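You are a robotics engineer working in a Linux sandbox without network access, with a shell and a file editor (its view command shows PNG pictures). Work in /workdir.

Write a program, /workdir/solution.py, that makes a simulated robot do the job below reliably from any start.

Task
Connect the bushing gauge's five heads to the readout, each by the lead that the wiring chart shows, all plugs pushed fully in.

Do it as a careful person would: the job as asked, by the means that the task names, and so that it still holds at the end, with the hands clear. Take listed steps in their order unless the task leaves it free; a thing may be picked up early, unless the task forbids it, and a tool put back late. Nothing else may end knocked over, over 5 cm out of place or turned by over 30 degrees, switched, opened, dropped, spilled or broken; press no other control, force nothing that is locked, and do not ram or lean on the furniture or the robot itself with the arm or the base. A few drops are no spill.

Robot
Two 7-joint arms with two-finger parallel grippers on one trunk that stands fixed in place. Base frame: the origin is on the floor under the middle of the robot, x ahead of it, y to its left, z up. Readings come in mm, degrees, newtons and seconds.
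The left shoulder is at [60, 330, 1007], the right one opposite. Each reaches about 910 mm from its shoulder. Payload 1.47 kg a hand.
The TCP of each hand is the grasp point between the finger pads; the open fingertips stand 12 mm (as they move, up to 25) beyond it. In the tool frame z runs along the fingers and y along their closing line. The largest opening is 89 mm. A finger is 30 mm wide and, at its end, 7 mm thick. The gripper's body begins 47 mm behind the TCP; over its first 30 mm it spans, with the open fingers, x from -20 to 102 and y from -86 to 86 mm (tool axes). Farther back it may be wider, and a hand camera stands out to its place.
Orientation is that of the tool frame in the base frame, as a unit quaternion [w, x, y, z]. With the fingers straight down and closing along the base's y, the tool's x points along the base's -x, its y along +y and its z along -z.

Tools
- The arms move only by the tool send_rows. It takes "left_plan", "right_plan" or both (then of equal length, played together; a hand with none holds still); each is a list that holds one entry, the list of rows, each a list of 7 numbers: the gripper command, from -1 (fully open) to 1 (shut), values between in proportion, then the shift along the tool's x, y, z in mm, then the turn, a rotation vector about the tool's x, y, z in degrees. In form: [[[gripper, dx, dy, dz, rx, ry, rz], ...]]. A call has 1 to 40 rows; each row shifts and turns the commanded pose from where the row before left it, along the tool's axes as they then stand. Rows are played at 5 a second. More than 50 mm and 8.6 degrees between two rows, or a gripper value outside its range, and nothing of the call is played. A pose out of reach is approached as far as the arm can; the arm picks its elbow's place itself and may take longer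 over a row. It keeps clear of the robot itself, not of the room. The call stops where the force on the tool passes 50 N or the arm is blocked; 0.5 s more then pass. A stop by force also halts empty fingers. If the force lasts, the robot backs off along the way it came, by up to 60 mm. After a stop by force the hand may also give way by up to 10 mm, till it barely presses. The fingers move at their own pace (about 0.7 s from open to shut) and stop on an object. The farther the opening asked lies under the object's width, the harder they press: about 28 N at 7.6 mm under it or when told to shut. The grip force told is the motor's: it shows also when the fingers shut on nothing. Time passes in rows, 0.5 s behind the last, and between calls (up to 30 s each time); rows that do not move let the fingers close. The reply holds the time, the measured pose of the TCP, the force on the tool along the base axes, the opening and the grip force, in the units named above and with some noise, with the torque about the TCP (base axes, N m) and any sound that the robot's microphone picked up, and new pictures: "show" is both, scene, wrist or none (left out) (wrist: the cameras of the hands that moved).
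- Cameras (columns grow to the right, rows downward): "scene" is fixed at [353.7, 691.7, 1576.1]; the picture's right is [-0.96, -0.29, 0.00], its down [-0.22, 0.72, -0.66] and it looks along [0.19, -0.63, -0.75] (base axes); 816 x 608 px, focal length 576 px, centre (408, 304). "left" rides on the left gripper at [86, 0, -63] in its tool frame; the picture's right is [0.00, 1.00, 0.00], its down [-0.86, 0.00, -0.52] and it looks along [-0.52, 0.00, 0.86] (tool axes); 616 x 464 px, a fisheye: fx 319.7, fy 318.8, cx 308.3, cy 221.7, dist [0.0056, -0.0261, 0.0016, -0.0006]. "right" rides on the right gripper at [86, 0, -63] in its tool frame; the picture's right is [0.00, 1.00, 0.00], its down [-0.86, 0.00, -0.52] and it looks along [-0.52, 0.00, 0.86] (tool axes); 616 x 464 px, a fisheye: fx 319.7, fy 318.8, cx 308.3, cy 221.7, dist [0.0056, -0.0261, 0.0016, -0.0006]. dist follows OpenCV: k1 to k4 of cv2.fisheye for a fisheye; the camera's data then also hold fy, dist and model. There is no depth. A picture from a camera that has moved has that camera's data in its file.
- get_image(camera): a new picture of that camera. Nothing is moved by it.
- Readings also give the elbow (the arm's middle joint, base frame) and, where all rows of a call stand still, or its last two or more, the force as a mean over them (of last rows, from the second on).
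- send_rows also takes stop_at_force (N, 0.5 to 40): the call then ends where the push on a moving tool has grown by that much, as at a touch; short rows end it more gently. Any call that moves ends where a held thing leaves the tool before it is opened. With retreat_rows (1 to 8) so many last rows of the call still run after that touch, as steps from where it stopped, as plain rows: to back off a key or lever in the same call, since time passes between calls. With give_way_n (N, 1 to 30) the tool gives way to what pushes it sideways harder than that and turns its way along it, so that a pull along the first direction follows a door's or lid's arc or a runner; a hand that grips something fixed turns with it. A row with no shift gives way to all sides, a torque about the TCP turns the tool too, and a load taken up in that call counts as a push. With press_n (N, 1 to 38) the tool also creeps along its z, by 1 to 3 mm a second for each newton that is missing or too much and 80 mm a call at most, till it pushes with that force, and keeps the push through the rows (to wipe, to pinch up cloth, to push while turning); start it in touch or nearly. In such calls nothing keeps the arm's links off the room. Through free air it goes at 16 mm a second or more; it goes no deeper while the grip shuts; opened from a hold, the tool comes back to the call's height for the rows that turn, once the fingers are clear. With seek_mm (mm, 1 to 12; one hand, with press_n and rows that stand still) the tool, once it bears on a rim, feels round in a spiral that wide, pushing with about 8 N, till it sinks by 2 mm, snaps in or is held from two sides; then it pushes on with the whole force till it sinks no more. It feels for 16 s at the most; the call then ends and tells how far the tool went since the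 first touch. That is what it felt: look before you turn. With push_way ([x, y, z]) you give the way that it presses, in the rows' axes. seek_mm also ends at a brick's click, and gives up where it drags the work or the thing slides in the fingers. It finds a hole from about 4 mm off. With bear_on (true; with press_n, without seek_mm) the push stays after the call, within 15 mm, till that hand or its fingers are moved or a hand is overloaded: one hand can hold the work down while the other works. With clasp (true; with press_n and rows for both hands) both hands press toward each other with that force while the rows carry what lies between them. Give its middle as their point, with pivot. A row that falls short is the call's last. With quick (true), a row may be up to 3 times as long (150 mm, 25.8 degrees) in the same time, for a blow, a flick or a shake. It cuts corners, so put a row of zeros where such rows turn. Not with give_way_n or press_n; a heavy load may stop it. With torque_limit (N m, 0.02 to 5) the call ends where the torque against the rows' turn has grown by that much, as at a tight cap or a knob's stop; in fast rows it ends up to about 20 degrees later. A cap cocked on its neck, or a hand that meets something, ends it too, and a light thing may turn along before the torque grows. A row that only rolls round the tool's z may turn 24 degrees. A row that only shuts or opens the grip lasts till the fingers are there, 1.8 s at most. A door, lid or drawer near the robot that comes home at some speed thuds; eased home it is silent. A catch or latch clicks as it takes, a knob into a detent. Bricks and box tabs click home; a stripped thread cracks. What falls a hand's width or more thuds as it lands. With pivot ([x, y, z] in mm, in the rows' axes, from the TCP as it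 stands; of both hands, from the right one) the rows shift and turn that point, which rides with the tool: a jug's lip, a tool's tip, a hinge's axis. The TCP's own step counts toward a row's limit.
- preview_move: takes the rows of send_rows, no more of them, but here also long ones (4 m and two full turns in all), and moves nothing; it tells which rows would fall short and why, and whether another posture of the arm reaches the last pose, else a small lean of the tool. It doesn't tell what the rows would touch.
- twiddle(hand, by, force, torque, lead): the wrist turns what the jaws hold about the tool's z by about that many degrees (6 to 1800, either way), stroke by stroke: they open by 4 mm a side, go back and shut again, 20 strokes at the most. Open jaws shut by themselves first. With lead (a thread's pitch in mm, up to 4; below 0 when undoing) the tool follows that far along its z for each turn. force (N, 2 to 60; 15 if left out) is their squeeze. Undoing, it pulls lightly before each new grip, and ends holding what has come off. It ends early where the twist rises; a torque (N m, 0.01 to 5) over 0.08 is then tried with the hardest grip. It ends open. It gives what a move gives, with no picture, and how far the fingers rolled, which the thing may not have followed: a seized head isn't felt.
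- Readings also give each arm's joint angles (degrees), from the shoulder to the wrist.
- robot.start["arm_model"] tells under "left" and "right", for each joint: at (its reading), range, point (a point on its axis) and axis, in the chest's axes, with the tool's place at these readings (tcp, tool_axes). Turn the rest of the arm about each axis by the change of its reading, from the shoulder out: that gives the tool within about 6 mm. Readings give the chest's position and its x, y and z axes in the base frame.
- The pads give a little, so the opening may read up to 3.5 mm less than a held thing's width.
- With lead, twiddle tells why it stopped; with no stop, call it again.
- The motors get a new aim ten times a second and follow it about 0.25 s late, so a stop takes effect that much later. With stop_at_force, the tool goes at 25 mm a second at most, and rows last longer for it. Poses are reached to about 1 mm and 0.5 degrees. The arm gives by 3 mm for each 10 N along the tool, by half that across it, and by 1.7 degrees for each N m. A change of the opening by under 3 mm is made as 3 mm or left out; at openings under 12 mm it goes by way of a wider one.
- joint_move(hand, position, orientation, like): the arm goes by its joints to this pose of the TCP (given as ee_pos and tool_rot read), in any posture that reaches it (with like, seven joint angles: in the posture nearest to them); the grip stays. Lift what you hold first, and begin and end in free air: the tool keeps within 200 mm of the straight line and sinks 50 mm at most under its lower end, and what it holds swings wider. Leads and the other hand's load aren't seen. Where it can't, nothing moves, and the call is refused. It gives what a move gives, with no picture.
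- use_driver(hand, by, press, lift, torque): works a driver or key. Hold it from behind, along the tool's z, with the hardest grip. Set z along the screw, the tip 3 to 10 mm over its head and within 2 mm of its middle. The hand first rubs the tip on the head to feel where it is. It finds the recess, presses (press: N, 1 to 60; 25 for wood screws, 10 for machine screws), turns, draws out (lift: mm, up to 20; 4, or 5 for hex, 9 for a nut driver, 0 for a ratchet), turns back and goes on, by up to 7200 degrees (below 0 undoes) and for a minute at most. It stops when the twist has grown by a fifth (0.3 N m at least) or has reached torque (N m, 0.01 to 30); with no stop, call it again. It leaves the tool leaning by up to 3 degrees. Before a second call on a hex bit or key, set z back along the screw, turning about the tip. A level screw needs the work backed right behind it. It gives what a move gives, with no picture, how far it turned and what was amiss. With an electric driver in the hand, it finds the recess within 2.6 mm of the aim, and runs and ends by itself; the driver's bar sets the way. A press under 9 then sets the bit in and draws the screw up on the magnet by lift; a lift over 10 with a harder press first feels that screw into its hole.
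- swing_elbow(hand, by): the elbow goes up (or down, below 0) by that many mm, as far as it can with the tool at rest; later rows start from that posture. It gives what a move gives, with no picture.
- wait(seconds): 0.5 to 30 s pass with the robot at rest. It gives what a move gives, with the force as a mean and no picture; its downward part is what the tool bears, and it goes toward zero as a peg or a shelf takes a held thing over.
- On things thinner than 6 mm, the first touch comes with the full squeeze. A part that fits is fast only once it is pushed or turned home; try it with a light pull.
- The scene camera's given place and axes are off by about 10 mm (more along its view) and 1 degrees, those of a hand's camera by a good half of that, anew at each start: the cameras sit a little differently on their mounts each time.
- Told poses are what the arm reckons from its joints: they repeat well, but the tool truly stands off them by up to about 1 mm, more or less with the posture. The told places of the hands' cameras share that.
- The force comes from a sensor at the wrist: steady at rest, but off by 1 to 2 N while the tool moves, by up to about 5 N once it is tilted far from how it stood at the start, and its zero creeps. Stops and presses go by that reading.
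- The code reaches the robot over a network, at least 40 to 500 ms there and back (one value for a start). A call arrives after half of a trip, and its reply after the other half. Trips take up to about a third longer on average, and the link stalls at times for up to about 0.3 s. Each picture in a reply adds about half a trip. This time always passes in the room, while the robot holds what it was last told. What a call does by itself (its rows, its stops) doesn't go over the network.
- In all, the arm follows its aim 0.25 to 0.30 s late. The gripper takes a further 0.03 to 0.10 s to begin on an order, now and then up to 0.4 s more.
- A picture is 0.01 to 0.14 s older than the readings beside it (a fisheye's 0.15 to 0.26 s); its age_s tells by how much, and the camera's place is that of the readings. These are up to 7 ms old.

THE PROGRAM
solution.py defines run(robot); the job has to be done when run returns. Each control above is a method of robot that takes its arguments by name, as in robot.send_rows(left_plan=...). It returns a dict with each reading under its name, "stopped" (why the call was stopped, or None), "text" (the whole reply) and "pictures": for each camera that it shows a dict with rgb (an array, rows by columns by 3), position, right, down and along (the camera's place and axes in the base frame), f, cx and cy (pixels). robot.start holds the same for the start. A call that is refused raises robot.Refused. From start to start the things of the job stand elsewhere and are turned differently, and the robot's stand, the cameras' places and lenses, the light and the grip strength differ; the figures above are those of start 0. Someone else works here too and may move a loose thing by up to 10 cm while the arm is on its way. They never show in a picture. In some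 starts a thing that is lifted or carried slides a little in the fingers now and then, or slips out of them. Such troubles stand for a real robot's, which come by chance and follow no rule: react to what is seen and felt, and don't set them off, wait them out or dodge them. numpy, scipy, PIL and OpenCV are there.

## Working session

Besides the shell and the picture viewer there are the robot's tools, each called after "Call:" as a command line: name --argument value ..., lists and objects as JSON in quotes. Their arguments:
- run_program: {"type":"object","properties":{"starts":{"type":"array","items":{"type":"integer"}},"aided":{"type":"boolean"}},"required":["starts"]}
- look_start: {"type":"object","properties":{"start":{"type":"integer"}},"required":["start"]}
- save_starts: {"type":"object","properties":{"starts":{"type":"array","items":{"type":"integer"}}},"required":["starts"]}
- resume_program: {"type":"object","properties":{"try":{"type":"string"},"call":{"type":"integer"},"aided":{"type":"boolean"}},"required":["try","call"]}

Start 0 reads:
t: 0.0
left_ee_pos: [347.0, 181.5, 1122.6]
left_tool_rot: [0.0, 0.0, 1.0, 0.0]
left_force: [0.0, 0.0, 0.0]
left_torque: [0.0, 0.0, 0.0]
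left_opening: 88.8
left_finger_force: 0.0
left_joint angles: [60.6, -32.1, -22.7, 117.9, -11.9, 92.1, -139.3]
left_elbow: [21.1, 439.9, 1281.1]
right_ee_pos: [366.4, -139.1, 1118.1]
right_tool_rot: [0.001, 0.0, 1.0, 0.0]
right_force: [0.0, 0.0, 0.0]
right_torque: [0.0, 0.0, 0.0]
right_opening: 88.8
right_finger_force: 0.1
right_joint angles: [60.3, -23.9, -21.5, 113.5, -8.6, 88.9, -139.4]
right_elbow: [40.0, -404.0, 1295.2]
chest position: [-0.1, -0.2, 1006.9]
chest axes: [[1.0, 0.0, 0.0], [0.0, 1.0, 0.0], [0.0, 0.0, 1.0]]
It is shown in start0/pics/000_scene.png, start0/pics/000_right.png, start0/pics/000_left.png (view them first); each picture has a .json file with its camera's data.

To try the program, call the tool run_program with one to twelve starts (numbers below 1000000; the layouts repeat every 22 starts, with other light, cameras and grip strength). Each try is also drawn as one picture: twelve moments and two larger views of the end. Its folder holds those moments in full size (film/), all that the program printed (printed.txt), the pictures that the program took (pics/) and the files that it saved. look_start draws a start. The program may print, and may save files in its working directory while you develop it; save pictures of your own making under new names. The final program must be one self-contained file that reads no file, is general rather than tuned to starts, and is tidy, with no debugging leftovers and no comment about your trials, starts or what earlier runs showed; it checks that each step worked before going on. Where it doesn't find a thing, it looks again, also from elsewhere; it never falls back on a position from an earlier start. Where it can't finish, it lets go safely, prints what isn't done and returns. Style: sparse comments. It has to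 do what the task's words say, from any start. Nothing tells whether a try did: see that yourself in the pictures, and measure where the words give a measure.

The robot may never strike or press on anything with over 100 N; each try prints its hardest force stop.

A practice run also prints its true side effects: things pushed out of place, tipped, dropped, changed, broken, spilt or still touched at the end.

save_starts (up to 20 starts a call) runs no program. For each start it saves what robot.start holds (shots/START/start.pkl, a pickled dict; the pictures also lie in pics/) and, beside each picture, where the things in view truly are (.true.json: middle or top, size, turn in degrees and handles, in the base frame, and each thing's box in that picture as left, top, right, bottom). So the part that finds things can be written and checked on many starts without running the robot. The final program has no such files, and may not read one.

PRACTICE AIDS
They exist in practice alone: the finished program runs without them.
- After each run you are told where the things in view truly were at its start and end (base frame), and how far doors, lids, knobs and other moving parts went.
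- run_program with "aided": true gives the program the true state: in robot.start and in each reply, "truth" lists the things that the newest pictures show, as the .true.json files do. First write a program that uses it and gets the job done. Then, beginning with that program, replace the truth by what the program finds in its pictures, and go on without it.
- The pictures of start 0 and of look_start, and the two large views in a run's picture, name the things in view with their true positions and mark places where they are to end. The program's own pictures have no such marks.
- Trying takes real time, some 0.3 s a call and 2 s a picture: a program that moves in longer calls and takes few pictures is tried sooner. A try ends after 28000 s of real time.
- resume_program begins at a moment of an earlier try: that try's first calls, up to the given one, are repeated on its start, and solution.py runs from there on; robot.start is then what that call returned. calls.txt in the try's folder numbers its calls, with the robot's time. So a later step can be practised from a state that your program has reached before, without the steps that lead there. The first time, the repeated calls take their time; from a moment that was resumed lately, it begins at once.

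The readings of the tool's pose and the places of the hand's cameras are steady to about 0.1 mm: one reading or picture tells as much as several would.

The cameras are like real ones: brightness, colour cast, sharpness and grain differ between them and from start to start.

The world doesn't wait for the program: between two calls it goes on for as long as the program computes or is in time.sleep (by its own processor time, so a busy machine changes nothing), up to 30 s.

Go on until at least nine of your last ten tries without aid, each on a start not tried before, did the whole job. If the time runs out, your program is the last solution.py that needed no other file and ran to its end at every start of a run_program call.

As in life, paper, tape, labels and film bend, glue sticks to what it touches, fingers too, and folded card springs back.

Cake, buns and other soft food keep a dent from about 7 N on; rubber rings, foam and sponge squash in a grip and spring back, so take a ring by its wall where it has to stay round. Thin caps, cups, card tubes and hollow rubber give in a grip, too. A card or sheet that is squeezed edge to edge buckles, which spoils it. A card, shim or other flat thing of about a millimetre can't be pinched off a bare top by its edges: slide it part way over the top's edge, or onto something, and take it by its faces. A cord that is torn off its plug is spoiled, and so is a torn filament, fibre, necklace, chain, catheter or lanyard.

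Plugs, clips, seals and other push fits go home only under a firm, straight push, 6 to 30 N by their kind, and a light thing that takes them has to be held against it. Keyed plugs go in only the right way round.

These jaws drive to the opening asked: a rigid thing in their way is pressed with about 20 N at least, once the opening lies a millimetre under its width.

```bash
cd /workdir; ls -laR . | head -60; cat start0/pics/*.json; nproc; free -g; python3 -c "import cv2, scipy, numpy; print(cv2.__version__, scipy.__version__, numpy.__version__)"; pip list 2>/dev/null
```

```text
.:
total 16
drwxr-xr-x  4 agent agent 4096 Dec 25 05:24 .
drwxr-xr-x 22 root  root  4096 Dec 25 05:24 ..
drwxr-xr-x  2 agent agent 4096 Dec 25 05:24 pics
drwxr-xr-x  3 agent agent 4096 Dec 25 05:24 start0

./pics:
total 8
drwxr-xr-x 2 agent agent 4096 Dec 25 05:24 .
drwxr-xr-x 4 agent agent 4096 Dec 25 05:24 ..

./start0:
total 12
drwxr-xr-x 3 agent agent 4096 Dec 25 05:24 .
drwxr-xr-x 4 agent agent 4096 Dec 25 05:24 ..
drwxr-xr-x 2 agent agent 4096 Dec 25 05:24 pics

./start0/pics:
total 1408
drwxr-xr-x 2 agent agent   4096 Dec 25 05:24 .
drwxr-xr-x 3 agent agent   4096 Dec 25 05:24 ..
-rw-r--r-- 1 agent agent    271 Jan  1  1970 000_left.json
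-rw-r--r-- 1 agent agent 366469 Jan  1  1970 000_left.png
-rw-r--r-- 1 agent agent    273 Jan  1  1970 000_right.json
-rw-r--r-- 1 agent agent 432130 Jan  1  1970 000_right.png
-rw-r--r-- 1 agent agent    196 Jan  1  1970 000_scene.json
-rw-r--r-- 1 agent agent 618059 Jan  1  1970 000_scene.png
{"position": [260.4, 181.0, 1186.2], "right": [-0.0008, 1.0, -0.0006], "down": [0.8563, 0.001, 0.5164], "along": [0.5164, -0.0001, -0.8563], "f": 319.7, "cx": 308.3, "cy": 221.7, "fy": 318.8, "dist": [0.0056, -0.0261, 0.0016, -0.0006], "model": "fisheye", "age_s": 0.201}{"position": [280.5, -139.8, 1181.5], "right": [-0.0014, 1.0, -0.0018], "down": [0.8559, 0.0021, 0.5172], "along": [0.5172, -0.0008, -0.8559], "f": 319.7, "cx": 308.3, "cy": 221.7, "fy": 318.8, "dist": [0.0056, -0.0261, 0.0016, -0.0006], "model": "fisheye", "age_s": 0.229}{"position": [353.7, 691.7, 1576.1], "right": [-0.9573, -0.2892, 0.0], "down": [-0.2181, 0.722, -0.6566], "along": [0.1899, -0.6285, -0.7543], "f": 576.1, "cx": 408.0, "cy": 304.0, "age_s": 0.022}2
               total        used        free      shared  buff/cache   available
Mem:               3           0           3           0           0           3
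Swap:              0           0           0
4.12.0 1.16.1 2.3.5
```

View /workdir/start0/pics/000_scene.png

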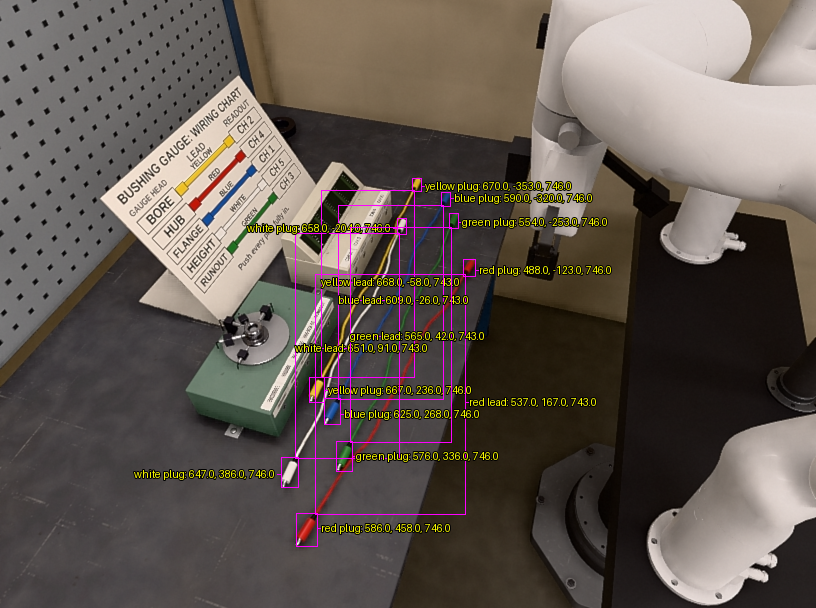

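View /workdir/start0/pics/000_right.png

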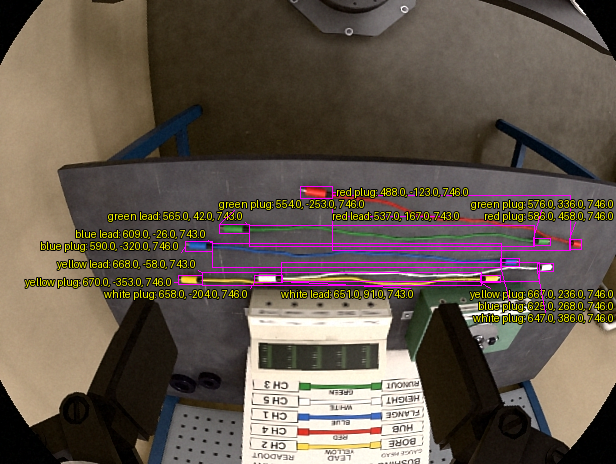

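View /workdir/start0/pics/000_left.png

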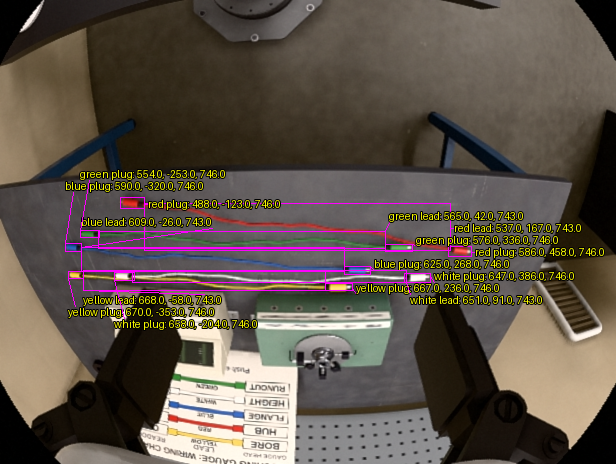

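Call:
save_starts --starts '[0,1,2,3,4,5,6,7,8,9,10,11]'

```text
shots/0: start.pkl, pics/000_scene.true.json, pics/000_right.true.json, pics/000_left.true.json
shots/1: start.pkl, pics/000_scene.true.json, pics/000_right.true.json, pics/000_left.true.json
shots/2: start.pkl, pics/000_scene.true.json, pics/000_right.true.json, pics/000_left.true.json
shots/3: start.pkl, pics/000_scene.true.json, pics/000_right.true.json, pics/000_left.true.json
shots/4: start.pkl, pics/000_scene.true.json, pics/000_right.true.json, pics/000_left.true.json
shots/5: start.pkl, pics/000_scene.true.json, pics/000_right.true.json, pics/000_left.true.json
shots/6: start.pkl, pics/000_scene.true.json, pics/000_right.true.json, pics/000_left.true.json
shots/7: start.pkl, pics/000_scene.true.json, pics/000_right.true.json, pics/000_left.true.json
shots/8: start.pkl, pics/000_scene.true.json, pics/000_right.true.json, pics/000_left.true.json
shots/9: start.pkl, pics/000_scene.true.json, pics/000_right.true.json, pics/000_left.true.json
shots/10: start.pkl, pics/000_scene.true.json, pics/000_right.true.json, pics/000_left.true.json
shots/11: start.pkl, pics/000_scene.true.json, pics/000_right.true.json, pics/000_left.true.json
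```

View /workdir/shots/0/pics/000_scene.png

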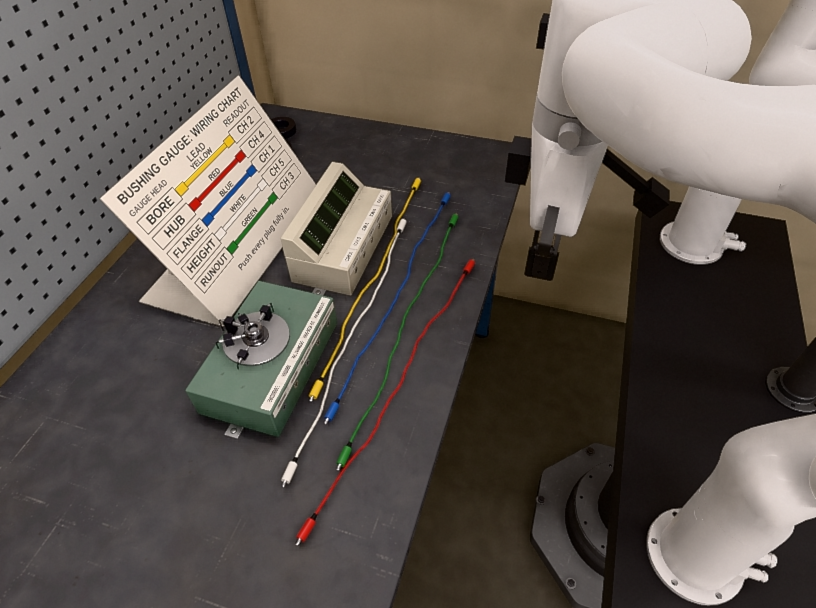

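View /workdir/v/a.png

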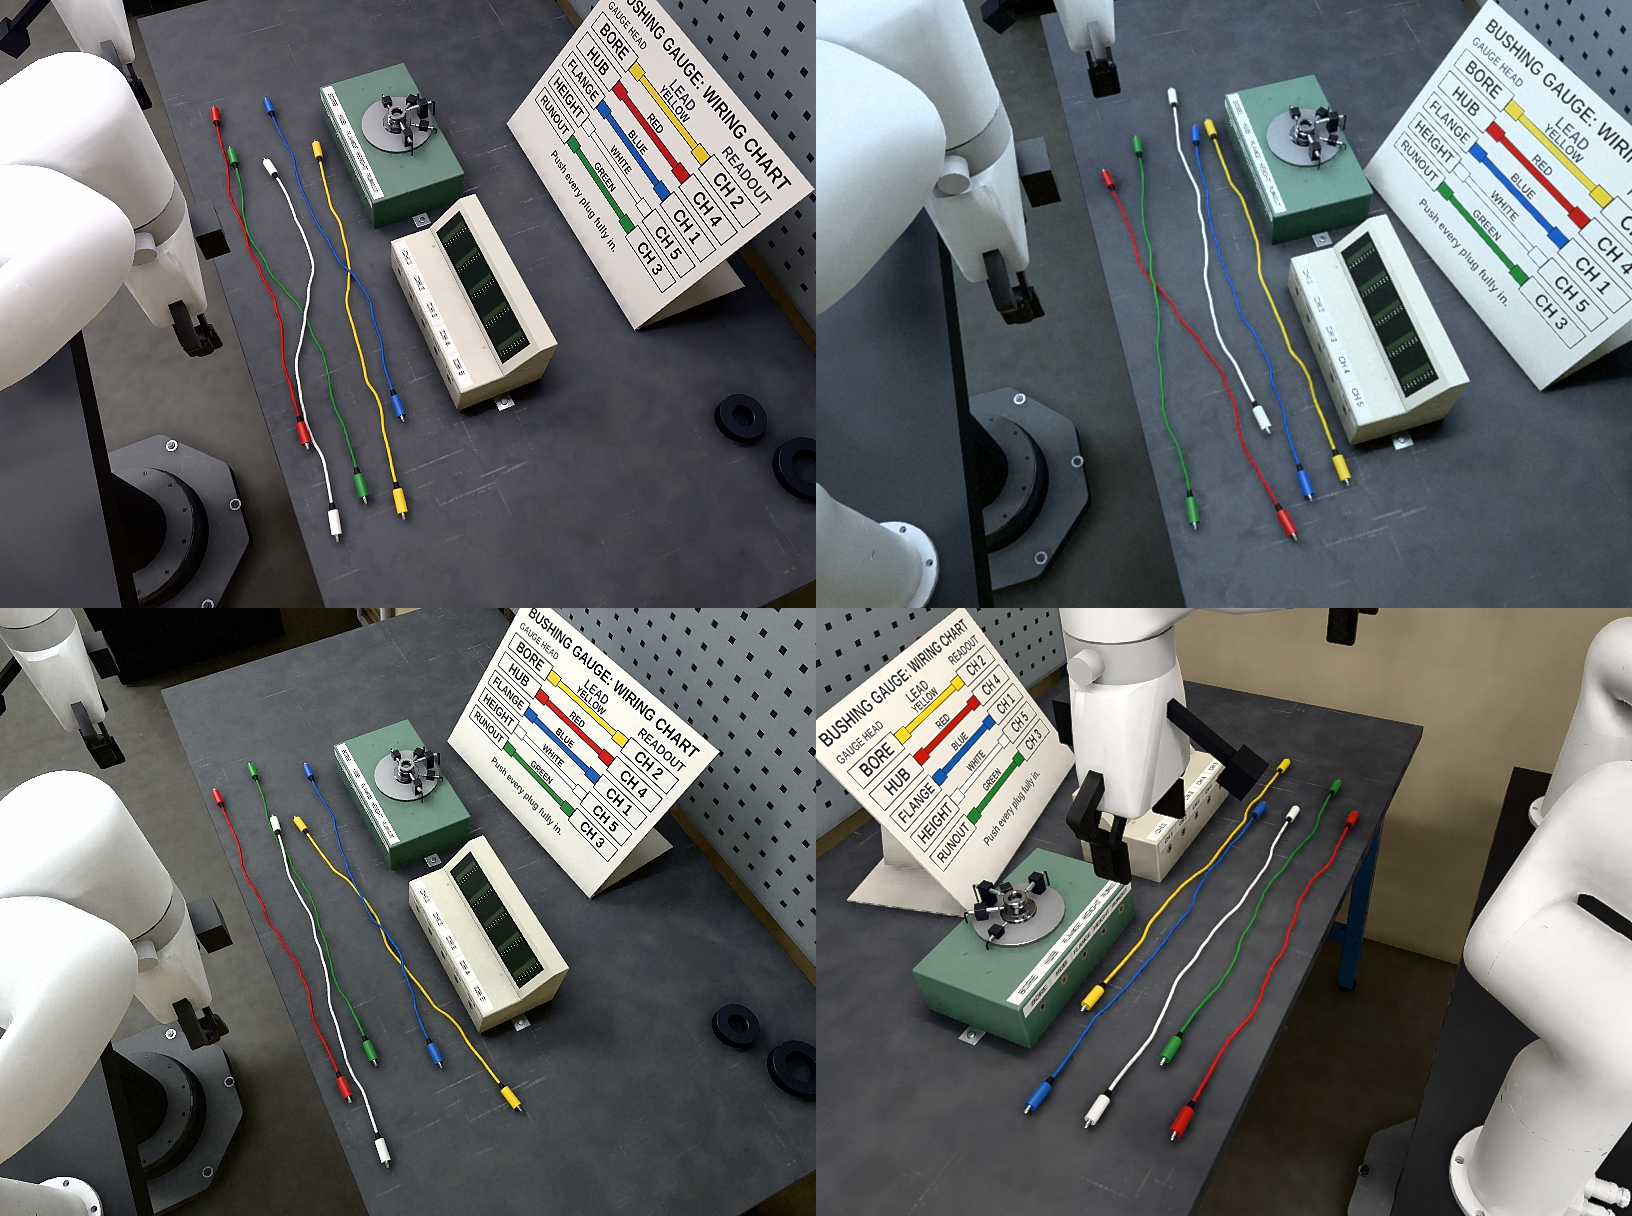

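View /workdir/v/b.png

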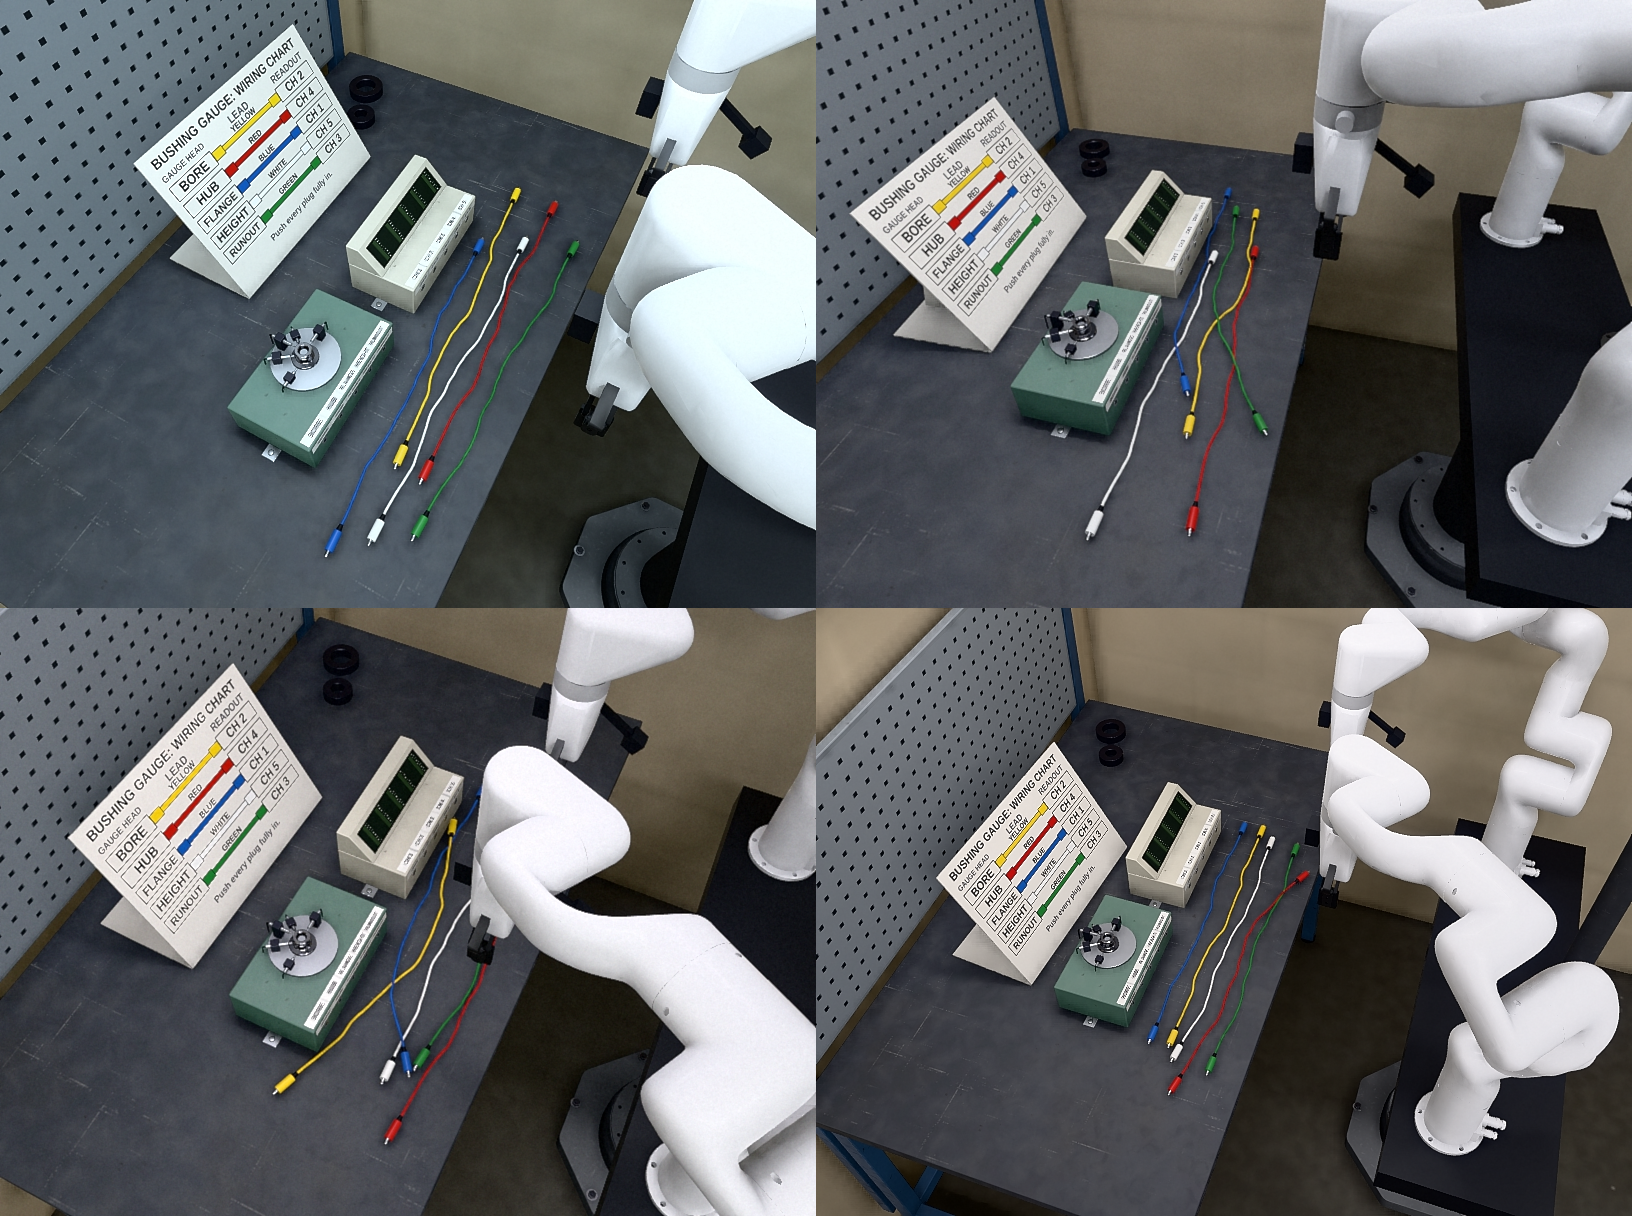

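Call:
save_starts --starts '[12,13,14,15,16,17,18,19,20,21]'

```text
shots/12: start.pkl, pics/000_scene.true.json, pics/000_right.true.json, pics/000_left.true.json
shots/13: start.pkl, pics/000_scene.true.json, pics/000_right.true.json, pics/000_left.true.json
shots/14: start.pkl, pics/000_scene.true.json, pics/000_right.true.json, pics/000_left.true.json
shots/15: start.pkl, pics/000_scene.true.json, pics/000_right.true.json, pics/000_left.true.json
shots/16: start.pkl, pics/000_scene.true.json, pics/000_right.true.json, pics/000_left.true.json
shots/17: start.pkl, pics/000_scene.true.json, pics/000_right.true.json, pics/000_left.true.json
shots/18: start.pkl, pics/000_scene.true.json, pics/000_right.true.json, pics/000_left.true.json
shots/19: start.pkl, pics/000_scene.true.json, pics/000_right.true.json, pics/000_left.true.json
shots/20: start.pkl, pics/000_scene.true.json, pics/000_right.true.json, pics/000_left.true.json
shots/21: start.pkl, pics/000_scene.true.json, pics/000_right.true.json, pics/000_left.true.json
```

```bash
cd /workdir; python3 - <<'E'
import json,pickle,numpy as np
for s in range(22):
    P={}
    for c in ['scene','left','right']:
        for t in json.load(open(f'shots/{s}/pics/000_{c}.true.json'))['things']:
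            if 'plug' in t['name']: P[(t['name'][:3],tuple(int(v) for v in t['centre']))]=1
            elif 'lead' not in t['name']: print(t)
    d=pickle.load(open(f'shots/{s}/start.pkl','rb'))
    print(s,d['left_ee_pos'],d['right_ee_pos'],d['chest position'], d['left_tool_rot'])
    print('   ',' '.join(f'{a}{b}'.replace(' ','') for a,b in P))
E
cat > solution.py <<'E'
import numpy as np
from scipy.spatial.transform import Rotation as Rot
DOWN=np.array([[-1.,0,0],[0,1,0],[0,0,-1]])
def rot(q): return Rot.from_quat([q[1],q[2],q[3],q[0]]).as_matrix()
def rows(p0,R0,p1,R1,g,n):
    out=[];rv=Rot.from_matrix(R0.T@R1).as_rotvec()/n;R=R0
    for i in range(n):
        out.append([g,*(R.T@(p1-p0)/n),*np.degrees(rv)]);R=R@Rot.from_rotvec(rv).as_matrix()
    return [[float(v) for v in r] for r in out]
def run(robot):
    st=robot.start
    def go(T,show='wrist',g=-1):
        nonlocal st
        n=1
        for h,(p,R) in T.items():
            n=max(n,int(np.linalg.norm(np.array(p)-st[h+'_ee_pos'])/40)+1,int(np.degrees(Rot.from_matrix(rot(st[h+'_tool_rot']).T@R).magnitude())/8)+1)
        a={h+'_plan':[rows(np.array(st[h+'_ee_pos']),rot(st[h+'_tool_rot']),np.array(p,float),R,g,n)+[[g,0,0,0,0,0,0]]*2] for h,(p,R) in T.items()}
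        st=robot.send_rows(show=show,**a);print(T);print(st['text'])
    P=lambda a: Rot.from_euler('y',-a,degrees=True).as_matrix()@DOWN
    go({'left':([600,200,950],DOWN),'right':([600,-200,950],DOWN)},'both')
    go({'left':([620,150,860],DOWN),'right':([620,-150,860],DOWN)},'both')
    go({'left':([640,130,800],DOWN),'right':([640,-130,800],DOWN)},'both')
    go({'left':([640,130,800],DOWN),'right':([640,-130,800],DOWN)},'both',g=0.7)
    go({'left':([620,150,860],P(25)),'right':([620,-150,860],P(25))},'both')
    go({'left':([620,250,1000],P(30)),'right':([720,-50,1000],P(30))},'both')
    Z=lambda a: Rot.from_euler('z',a,degrees=True).as_matrix()@DOWN
    go({'left':([630,280,850],Z(90)),'right':([600,-310,850],Z(-90))},'both')
    go({'left':([625,268,780],Z(90)),'right':([590,-320,780],Z(-90))},'both')
E
```

```text
0 [347.0, 181.5, 1122.6] [366.4, -139.1, 1118.1] [-0.1, -0.2, 1006.9] [0.0, 0.0, 1.0, 0.0]
    yel(667,236,746) yel(670,-353,746) red(586,458,746) red(488,-123,746) blu(625,268,746) blu(590,-320,746) whi(647,386,746) whi(658,-204,746) gre(576,336,746) gre(554,-253,746)
{'name': 'master bushing', 'centre': [728.0, 260.0, 831.0], 'size': [44.0, 44.0, 26.0], 'yaw': -90.0, 'tilt': 0, 'foot_top_z': [818.0, 844.0], 'box': [383, 105, 411, 134]}
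{'name': 'master bushing', 'centre': [728.0, 260.0, 831.0], 'size': [44.0, 44.0, 26.0], 'yaw': -90.0, 'tilt': 0, 'foot_top_z': [818.0, 844.0], 'box': [297, 341, 325, 366]}
{'name': 'master bushing', 'centre': [728.0, 260.0, 831.0], 'size': [44.0, 44.0, 26.0], 'yaw': -90.0, 'tilt': 0, 'foot_top_z': [818.0, 844.0], 'box': [477, 329, 503, 355]}
1 [386.6, 253.5, 1052.9] [384.0, -75.8, 1059.5] [0.1, 0.1, 1006.9] [-0.001, 0.001, 1.0, 0.0]
    yel(606,314,746) yel(521,-268,746) red(468,452,746) red(434,-136,746) blu(559,438,746) blu(566,-149,746) whi(523,309,746) whi(435,-262,746) gre(472,354,746) gre(482,-231,746)
{'name': 'master bushing', 'centre': [728.0, 110.0, 831.0], 'size': [44.0, 44.0, 26.0], 'yaw': -90.0, 'tilt': 0, 'foot_top_z': [818.0, 844.0], 'box': [473, 117, 503, 147]}
{'name': 'master bushing', 'centre': [728.0, 110.0, 831.0], 'size': [44.0, 44.0, 26.0], 'yaw': -90.0, 'tilt': 0, 'foot_top_z': [818.0, 844.0], 'box': [295, 326, 326, 356]}
{'name': 'master bushing', 'centre': [728.0, 110.0, 831.0], 'size': [44.0, 44.0, 26.0], 'yaw': -90.0, 'tilt': 0, 'foot_top_z': [818.0, 844.0]}
2 [450.9, 103.7, 1042.9] [330.7, -210.0, 1121.9] [-0.0, -0.0, 1007.0] [0.0, 0.001, 1.0, 0.0]
    yel(615,230,746) yel(618,-360,746) red(432,175,746) red(531,-404,746) blu(588,223,746) blu(568,-365,746) whi(573,316,746) whi(543,-269,746) gre(492,227,746) gre(426,-358,746)
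3 [366.4, 137.9, 1076.2] [379.8, -263.0, 1092.9] [0.1, -0.1, 1007.0] [0.0, 0.0, 1.0, 0.0]
    yel(583,142,746) yel(685,-438,746) red(466,266,746) red(475,-324,746) blu(640,252,746) blu(615,-335,746) whi(542,162,747) whi(490,-425,746) gre(545,299,746) gre(530,-290,746)
{'name': 'master bushing', 'centre': [678.0, 260.0, 831.0], 'size': [44.0, 44.0, 26.0], 'yaw': -90.0, 'tilt': 0, 'foot_top_z': [818.0, 844.0], 'box': [184, 282, 221, 316]}
{'name': 'master bushing', 'centre': [678.0, 260.0, 831.0], 'size': [44.0, 44.0, 26.0], 'yaw': -90.0, 'tilt': 0, 'foot_top_z': [818.0, 844.0], 'box': [241, 300, 274, 332]}
{'name': 'master bushing', 'centre': [678.0, 260.0, 831.0], 'size': [44.0, 44.0, 26.0], 'yaw': -90.0, 'tilt': 0, 'foot_top_z': [818.0, 844.0], 'box': [483, 294, 509, 320]}
4 [445.8, 328.3, 1053.4] [384.2, -75.8, 1103.3] [0.1, 0.1, 1006.9] [0.0, 0.001, 1.0, 0.0]
    yel(563,292,746) yel(534,-297,746) red(388,400,746) red(378,-190,746) blu(544,434,746) blu(524,-155,746) whi(477,423,746) whi(470,-166,746) gre(441,323,746) gre(431,-266,746)
5 [363.6, 145.7, 1088.2] [403.4, -227.5, 1060.1] [0.0, 0.1, 1007.0] [0.0, 0.0, 1.0, 0.0]
    yel(584,206,746) yel(641,-381,746) red(538,209,746) red(561,-380,746) blu(608,363,746) blu(651,-225,746) whi(562,321,746) whi(579,-268,746) gre(509,286,746) gre(490,-303,746)
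{'name': 'master bushing', 'centre': [778.0, 260.0, 831.0], 'size': [44.0, 44.0, 26.0], 'yaw': -90.0, 'tilt': 0, 'foot_top_z': [818.0, 844.0], 'box': [253, 315, 281, 342]}
{'name': 'master bushing', 'centre': [778.0, 260.0, 831.0], 'size': [44.0, 44.0, 26.0], 'yaw': -90.0, 'tilt': 0, 'foot_top_z': [818.0, 844.0], 'box': [334, 360, 363, 386]}
{'name': 'master bushing', 'centre': [778.0, 260.0, 831.0], 'size': [44.0, 44.0, 26.0], 'yaw': -90.0, 'tilt': 0, 'foot_top_z': [818.0, 844.0], 'box': [489, 327, 510, 350]}
6 [415.7, 203.9, 1046.7] [365.2, -140.5, 1105.6] [0.1, 0.0, 1006.8] [0.0, 0.0, 1.0, 0.0]
    yel(579,340,746) yel(606,-241,746) red(530,482,746) red(577,-105,746) blu(609,265,746) blu(688,-312,746) whi(653,521,746) whi(656,-69,746) gre(476,308,746) gre(651,-242,746)
{'name': 'master bushing', 'centre': [728.0, 260.0, 831.0], 'size': [44.0, 44.0, 26.0], 'yaw': -90.0, 'tilt': 0, 'foot_top_z': [818.0, 844.0], 'box': [289, 321, 317, 349]}
{'name': 'master bushing', 'centre': [728.0, 260.0, 831.0], 'size': [44.0, 44.0, 26.0], 'yaw': -90.0, 'tilt': 0, 'foot_top_z': [818.0, 844.0], 'box': [296, 318, 325, 345]}
{'name': 'master bushing', 'centre': [728.0, 260.0, 831.0], 'size': [44.0, 44.0, 26.0], 'yaw': -90.0, 'tilt': 0, 'foot_top_z': [818.0, 844.0], 'box': [508, 311, 536, 342]}
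7 [429.5, 254.4, 1080.0] [454.5, -88.5, 1033.4] [0.1, 0.1, 1007.0] [0.0, -0.001, 1.0, 0.0]
    yel(659,452,746) yel(629,-116,746) red(478,446,746) red(446,-142,746) blu(507,341,747) blu(614,-221,746) whi(527,366,746) whi(548,-224,746) gre(488,324,746) gre(469,-264,746)
8 [357.6, 159.2, 1117.7] [422.7, -189.0, 1072.6] [-0.0, 0.1, 1006.9] [0.0, 0.001, 1.0, 0.0]
    yel(598,330,746) yel(598,-260,746) red(558,423,746) red(469,-154,747) blu(638,333,746) blu(642,-256,746) whi(579,357,746) whi(567,-232,746) gre(508,361,746) gre(506,-228,746)
{'name': 'master bushing', 'centre': [678.0, 260.0, 831.0], 'size': [44.0, 44.0, 26.0], 'yaw': -90.0, 'tilt': 0, 'foot_top_z': [818.0, 844.0], 'box': [250, 339, 283, 370]}
{'name': 'master bushing', 'centre': [678.0, 260.0, 831.0], 'size': [44.0, 44.0, 26.0], 'yaw': -90.0, 'tilt': 0, 'foot_top_z': [818.0, 844.0], 'box': [320, 316, 352, 347]}
{'name': 'master bushing', 'centre': [678.0, 260.0, 831.0], 'size': [44.0, 44.0, 26.0], 'yaw': -90.0, 'tilt': 0, 'foot_top_z': [818.0, 844.0], 'box': [475, 277, 499, 302]}
9 [412.2, 212.9, 1057.9] [385.1, -74.3, 1129.0] [0.1, 0.1, 1006.9] [0.001, -0.001, 1.0, -0.001]
    yel(510,302,746) yel(381,-273,746) red(432,463,746) red(398,-126,746) blu(563,459,746) blu(513,-129,746) whi(491,393,746) whi(475,-195,746) gre(561,275,746) gre(517,-313,746)
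{'name': 'master bushing', 'centre': [728.0, 110.0, 831.0], 'size': [44.0, 44.0, 26.0], 'yaw': -90.0, 'tilt': 0, 'foot_top_z': [818.0, 844.0], 'box': [231, 368, 264, 399]}
{'name': 'master bushing', 'centre': [728.0, 110.0, 831.0], 'size': [44.0, 44.0, 26.0], 'yaw': -90.0, 'tilt': 0, 'foot_top_z': [818.0, 844.0], 'box': [311, 349, 338, 374]}
{'name': 'master bushing', 'centre': [728.0, 110.0, 831.0], 'size': [44.0, 44.0, 26.0], 'yaw': -90.0, 'tilt': 0, 'foot_top_z': [818.0, 844.0], 'box': [495, 328, 520, 357]}
10 [383.5, 78.4, 1056.9] [403.3, -226.8, 1032.6] [-0.0, 0.0, 1007.0] [0.0, 0.0, 1.0, 0.0]
    yel(484,96,746) yel(461,-493,746) red(426,242,746) red(442,-348,746) blu(603,152,746) blu(553,-435,746) whi(563,286,746) whi(512,-297,746) gre(474,252,746) gre(608,-317,746)
{'name': 'master bushing', 'centre': [728.0, 310.0, 831.0], 'size': [44.0, 44.0, 26.0], 'yaw': -90.0, 'tilt': 0, 'foot_top_z': [818.0, 844.0], 'box': [252, 355, 281, 383]}
{'name': 'master bushing', 'centre': [728.0, 310.0, 831.0], 'size': [44.0, 44.0, 26.0], 'yaw': -90.0, 'tilt': 0, 'foot_top_z': [818.0, 844.0], 'box': [308, 343, 334, 367]}
{'name': 'master bushing', 'centre': [728.0, 310.0, 831.0], 'size': [44.0, 44.0, 26.0], 'yaw': -90.0, 'tilt': 0, 'foot_top_z': [818.0, 844.0], 'box': [515, 300, 541, 329]}
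11 [360.2, 290.8, 1083.7] [457.7, -70.1, 1047.0] [0.2, 0.1, 1007.1] [0.0, 0.0, 1.0, 0.0]
    yel(551,359,746) yel(501,-229,746) red(436,509,746) red(420,-80,746) blu(604,456,746) blu(593,-134,746) whi(507,357,746) whi(457,-230,746) gre(538,454,746) gre(477,-133,746)
12 [383.8, 78.3, 1102.4] [351.5, -172.4, 1102.2] [0.0, 0.0, 1007.0] [0.0, 0.0, 1.0, 0.0]
    yel(594,134,746) yel(688,-447,746) red(529,317,746) red(478,-270,746) blu(640,232,746) blu(650,-358,746) whi(590,270,746) whi(578,-320,746) gre(530,168,746) gre(526,-422,746)
13 [364.3, 143.8, 1083.1] [359.6, -154.3, 1085.1] [0.0, 0.0, 1007.0] [0.0, 0.0, 1.0, 0.0]
    yel(609,259,746) yel(596,-330,746) red(516,415,746) red(473,-173,746) blu(681,380,746) blu(614,-206,746) whi(601,413,746) whi(573,-172,746) gre(573,301,746) gre(547,-277,746)
{'name': 'master bushing', 'centre': [728.0, 160.0, 831.0], 'size': [44.0, 44.0, 26.0], 'yaw': -90.0, 'tilt': 0, 'foot_top_z': [818.0, 844.0], 'box': [452, 123, 479, 150]}
{'name': 'master bushing', 'centre': [728.0, 160.0, 831.0], 'size': [44.0, 44.0, 26.0], 'yaw': -90.0, 'tilt': 0, 'foot_top_z': [818.0, 844.0], 'box': [283, 322, 312, 350]}
{'name': 'master bushing', 'centre': [728.0, 160.0, 831.0], 'size': [44.0, 44.0, 26.0], 'yaw': -90.0, 'tilt': 0, 'foot_top_z': [818.0, 844.0]}
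14 [427.7, 175.8, 1067.8] [367.4, -135.4, 1129.5] [0.1, -0.0, 1006.9] [0.0, 0.002, 1.0, 0.0]
    yel(556,182,746) yel(511,-405,746) red(425,308,746) red(445,-281,746) blu(563,262,746) blu(583,-327,746) whi(612,397,746) whi(606,-192,746) gre(483,224,746) gre(460,-365,746)
15 [451.9, 666.0, 1080.1] [433.2, -162.7, 1054.6] [0.1, 0.3, 1006.9] [0.0, 0.0, 1.0, 0.0]
    yel(649,219,746) yel(577,-366,746) red(558,372,746) red(545,-213,746) blu(662,338,746) blu(659,-252,746) whi(625,198,746) whi(644,-385,746) gre(526,295,746) gre(575,-289,746)
16 [362.9, 147.0, 1096.6] [424.6, -184.8, 1053.6] [0.1, -0.1, 1007.0] [0.0, 0.0, 1.0, 0.001]
    yel(700,419,746) yel(611,-161,746) red(484,269,746) red(602,-294,746) blu(649,363,746) blu(665,-224,746) whi(563,239,746) whi(501,-337,746) gre(519,252,746) gre(539,-331,746)
17 [367.6, 137.1, 1112.2] [435.6, -156.4, 1036.6] [-0.2, -0.0, 1007.0] [0.0, -0.001, 1.0, 0.0]
    yel(602,250,746) yel(666,-337,746) red(492,247,746) red(551,-316,746) blu(685,423,746) blu(680,-165,746) whi(495,369,746) whi(567,-188,746) gre(557,315,746) gre(516,-267,746)
18 [384.9, 71.7, 1100.4] [435.4, -258.0, 1080.2] [-0.1, 0.0, 1006.9] [0.0, 0.0, 1.0, 0.0]
    yel(598,229,746) yel(582,-357,746) red(483,208,746) red(487,-381,746) blu(653,136,746) blu(563,-445,746) whi(675,341,746) whi(544,-221,746) gre(537,251,746) gre(563,-337,746)
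{'name': 'master bushing', 'centre': [678.0, 210.0, 831.0], 'size': [44.0, 44.0, 26.0], 'yaw': -90.0, 'tilt': 0, 'foot_top_z': [818.0, 844.0], 'box': [275, 360, 306, 391]}
{'name': 'master bushing', 'centre': [678.0, 210.0, 831.0], 'size': [44.0, 44.0, 26.0], 'yaw': -90.0, 'tilt': 0, 'foot_top_z': [818.0, 844.0], 'box': [311, 304, 342, 334]}
{'name': 'master bushing', 'centre': [678.0, 210.0, 831.0], 'size': [44.0, 44.0, 26.0], 'yaw': -90.0, 'tilt': 0, 'foot_top_z': [818.0, 844.0], 'box': [495, 309, 519, 335]}
19 [424.3, 184.9, 1064.0] [354.0, -167.7, 1097.3] [0.1, -0.0, 1007.1] [0.0, 0.0, 1.0, 0.0]
    yel(507,279,746) yel(495,-311,746) red(373,293,746) red(373,-297,746) blu(508,362,746) blu(559,-225,746) whi(438,398,746) whi(465,-192,746) gre(405,296,746) gre(410,-293,746)
20 [364.1, 141.7, 1107.6] [398.0, -236.5, 1065.1] [0.1, 0.1, 1007.0] [0.0, 0.0, 1.0, 0.003]
    yel(534,234,746) yel(617,-348,746) red(447,352,746) red(438,-237,746) blu(625,168,746) blu(521,-408,746) whi(492,370,746) whi(520,-219,746) gre(594,337,746) gre(558,-226,747)
21 [375.6, 270.2, 1089.6] [371.0, -125.3, 1120.4] [0.1, -0.2, 1006.8] [-0.001, 0.0, 1.0, -0.001]
    yel(576,306,746) yel(524,-279,746) red(474,364,746) red(474,-226,746) blu(640,378,746) blu(618,-211,746) whi(554,446,746) whi(609,-138,746) gre(506,375,746) gre(556,-210,746)
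```

Call:
run_program --starts '[0]'

```text
start 0: the program ran to its end; ended at 18 s after 8 calls; force stops 0; side effects: none; picture: runs/003_start0/film.png
truly, at the start (base frame, mm): yellow lead middle [668.0, -58.0, 743.0]; yellow plug middle [667.0, 236.0, 746.0], turned 178.0 degrees; yellow plug middle [670.0, -353.0, 746.0], turned 5.0 degrees; red lead middle [537.0, 167.0, 743.0]; red plug middle [586.0, 458.0, 746.0], turned 139.0 degrees; red plug middle [488.0, -123.0, 746.0], turned -8.0 degrees; blue lead middle [609.0, -26.0, 743.0]; blue plug middle [625.0, 268.0, 746.0], turned -3.0 degrees; blue plug middle [590.0, -320.0, 746.0], turned 176.0 degrees; white lead middle [651.0, 91.0, 743.0]; white plug middle [647.0, 386.0, 746.0], turned -179.0 degrees; white plug middle [658.0, -204.0, 746.0], turned 2.0 degrees; green lead middle [565.0, 42.0, 743.0]; green plug middle [576.0, 336.0, 746.0], turned 177.0 degrees; green plug middle [554.0, -253.0, 746.0], turned -2.0 degrees
truly, at the end (base frame, mm): yellow lead middle [668.0, -58.0, 743.0]; yellow plug middle [667.0, 236.0, 746.0], turned 178.0 degrees; yellow plug middle [670.0, -353.0, 746.0], turned 5.0 degrees; red lead middle [537.0, 167.0, 743.0]; red plug middle [586.0, 458.0, 746.0], turned 139.0 degrees; blue lead middle [609.0, -26.0, 743.0]; blue plug middle [625.0, 268.0, 746.0], turned -3.0 degrees; blue plug middle [590.0, -320.0, 746.0], turned 176.0 degrees; white lead middle [651.0, 91.0, 743.0]; white plug middle [647.0, 386.0, 746.0], turned -179.0 degrees; white plug middle [658.0, -204.0, 746.0], turned 2.0 degrees; green lead middle [565.0, 42.0, 743.0]; green plug middle [576.0, 336.0, 746.0], turned 177.0 degrees; green plug middle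 [554.0, -253.0, 746.0], turned -2.0 degrees; master bushing middle [778.0, 210.0, 831.0], turned -90.0 degrees
e-16,  0.00000000e+00],
       [ 0.00000000e+00,  0.00000000e+00, -1.00000000e+00]])), 'right': ([600, -310, 850], array([[-2.22044605e-16,  1.00000000e+00,  0.00000000e+00],
       [ 1.00000000e+00,  2.22044605e-16,  0.00000000e+00],
       [ 0.00000000e+00,  0.00000000e+00, -1.00000000e+00]]))}
t: 15.8
left_ee_pos: [630.0, 279.7, 849.7]
left_tool_rot: [0.002, -0.707, 0.707, 0.002]
left_force: [0.0, 0.2, 0.2]
left_mean force: [0.18, -0.06, -0.09]
left_torque: [-0.04, 0.0, 0.01]
left_opening: 88.8
left_finger_force: 0.0
left_joint angles: [36.5, 32.1, -37.0, 100.4, 22.6, 55.2, -99.5]
left_elbow: [231.9, 241.9, 1233.0]
right_ee_pos: [602.0, -311.0, 848.5]
right_tool_rot: [0.001, 0.705, 0.709, 0.001]
right_force: [0.0, -0.1, 0.1]
right_mean force: [0.0, -0.05, -0.18]
right_torque: [0.02, 0.01, -0.01]
right_opening: 88.8
right_finger_force: 0.0
right_joint angles: [41.6, 28.8, -44.5, 108.4, 25.1, 52.9, -105.3]
right_elbow: [214.9, -242.0, 1246.1]
left joints allow a turn about the tool's z of: [80.0, -300.0]
right joints allow a turn about the tool's z of: [300.0, -80.0]
chest position: [-0.1, -0.2, 1006.9]
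chest axes: [[1.0, 0.0, 0.0], [0.0, 1.0, 0.0], [0.0, 0.0, 1.0]]
{'left': ([625, 268, 780], array([[-2.22044605e-16, -1.00000000e+00,  0.00000000e+00],
       [-1.00000000e+00,  2.22044605e-16,  0.00000000e+00],
       [ 0.00000000e+00,  0.00000000e+00, -1.00000000e+00]])), 'right': ([590, -320, 780], array([[-2.22044605e-16,  1.00000000e+00,  0.00000000e+00],
       [ 1.00000000e+00,  2.22044605e-16,  0.00000000e+00],
       [ 0.00000000e+00,  0.00000000e+00, -1.00000000e+00]]))}
t: 17.5
left_ee_pos: [624.5, 267.9, 780.0]
left_tool_rot: [-0.002, -0.707, 0.707, -0.002]
left_force: [0.1, 0.0, 0.0]
left_mean force: [0.31, -0.11, -0.24]
left_torque: [-0.01, 0.01, 0.0]
left_opening: 88.8
left_finger_force: 0.0
left_joint angles: [36.2, 38.4, -34.3, 103.3, 28.8, 47.3, -102.4]
left_elbow: [251.8, 226.0, 1209.9]
right_ee_pos: [589.9, -319.8, 780.0]
right_tool_rot: [-0.001, 0.708, 0.707, -0.001]
right_force: [0.1, 0.0, 0.0]
right_mean force: [0.29, -0.12, -0.31]
right_torque: [0.0, 0.0, -0.02]
right_opening: 88.8
right_finger_force: 0.2
right_joint angles: [38.3, 34.2, -40.0, 112.9, 31.3, 44.1, -109.9]
right_elbow: [236.1, -234.0, 1226.9]
left joints allow a turn about the tool's z of: [120.0, -300.0]
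right joints allow a turn about the tool's z of: [300.0, -120.0]
chest position: [-0.1, -0.2, 1006.9]
chest axes: [[1.0, 0.0, 0.0], [0.0, 1.0, 0.0], [0.0, 0.0, 1.0]]
```

```bash
cd /workdir; ls runs/003_start0 runs/003_start0/pics; cat runs/003_start0/calls.txt | cut -c1-200; grep -E "^(t:|left_ee|right_ee)" runs/003_start0/printed.txt; cd runs/003_start0/pics; python3 /workdir/mont.py /workdir/v/a.png 2 1.3 00[123]_left.png 00[123]_right.png; python3 /workdir/mont.py /workdir/v/b.png 2 1.3 00[468]_left.png 00[468]_right.png
```

```text
runs/003_start0:
calls.txt
film
film.png
pics
printed.txt
solution.py

runs/003_start0/pics:
000_left.json
000_left.png
000_right.json
000_right.png
000_scene.json
000_scene.png
001_left.json
001_left.png
001_right.json
001_right.png
001_scene.json
001_scene.png
002_left.json
002_left.png
002_right.json
002_right.png
002_scene.json
002_scene.png
003_left.json
003_left.png
003_right.json
003_right.png
003_scene.json
003_scene.png
004_left.json
004_left.png
004_right.json
004_right.png
004_scene.json
004_scene.png
005_left.json
005_left.png
005_right.json
005_right.png
005_scene.json
005_scene.png
006_left.json
006_left.png
006_right.json
006_right.png
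006_scene.json
006_scene.png
007_left.json
007_left.png
007_right.json
007_right.png
007_scene.json
007_scene.png
008_left.json
008_left.png
008_right.json
008_right.png
008_scene.json
008_scene.png
1 2.7 s send_rows
2 4.6 s send_rows
3 6.2 s send_rows
4 7.7 s send_rows
5 9.8 s send_rows
6 12.1 s send_rows
7 15.8 s send_rows
8 17.5 s send_rows
t: 2.7
left_ee_pos: [599.6, 199.6, 949.4]
right_ee_pos: [600.0, -199.9, 949.8]
t: 4.6
left_ee_pos: [620.2, 150.5, 860.2]
right_ee_pos: [620.2, -149.8, 860.0]
t: 6.2
left_ee_pos: [640.5, 130.1, 800.3]
right_ee_pos: [640.0, -130.1, 799.8]
t: 7.7
left_ee_pos: [639.5, 130.0, 800.3]
right_ee_pos: [640.0, -130.2, 800.1]
t: 9.8
left_ee_pos: [619.8, 150.3, 859.7]
right_ee_pos: [620.5, -150.0, 860.6]
t: 12.1
left_ee_pos: [620.3, 250.3, 1000.0]
right_ee_pos: [718.7, -50.0, 1000.9]
t: 15.8
left_ee_pos: [630.0, 279.7, 849.7]
right_ee_pos: [602.0, -311.0, 848.5]
t: 17.5
left_ee_pos: [624.5, 267.9, 780.0]
right_ee_pos: [589.9, -319.8, 780.0]
```

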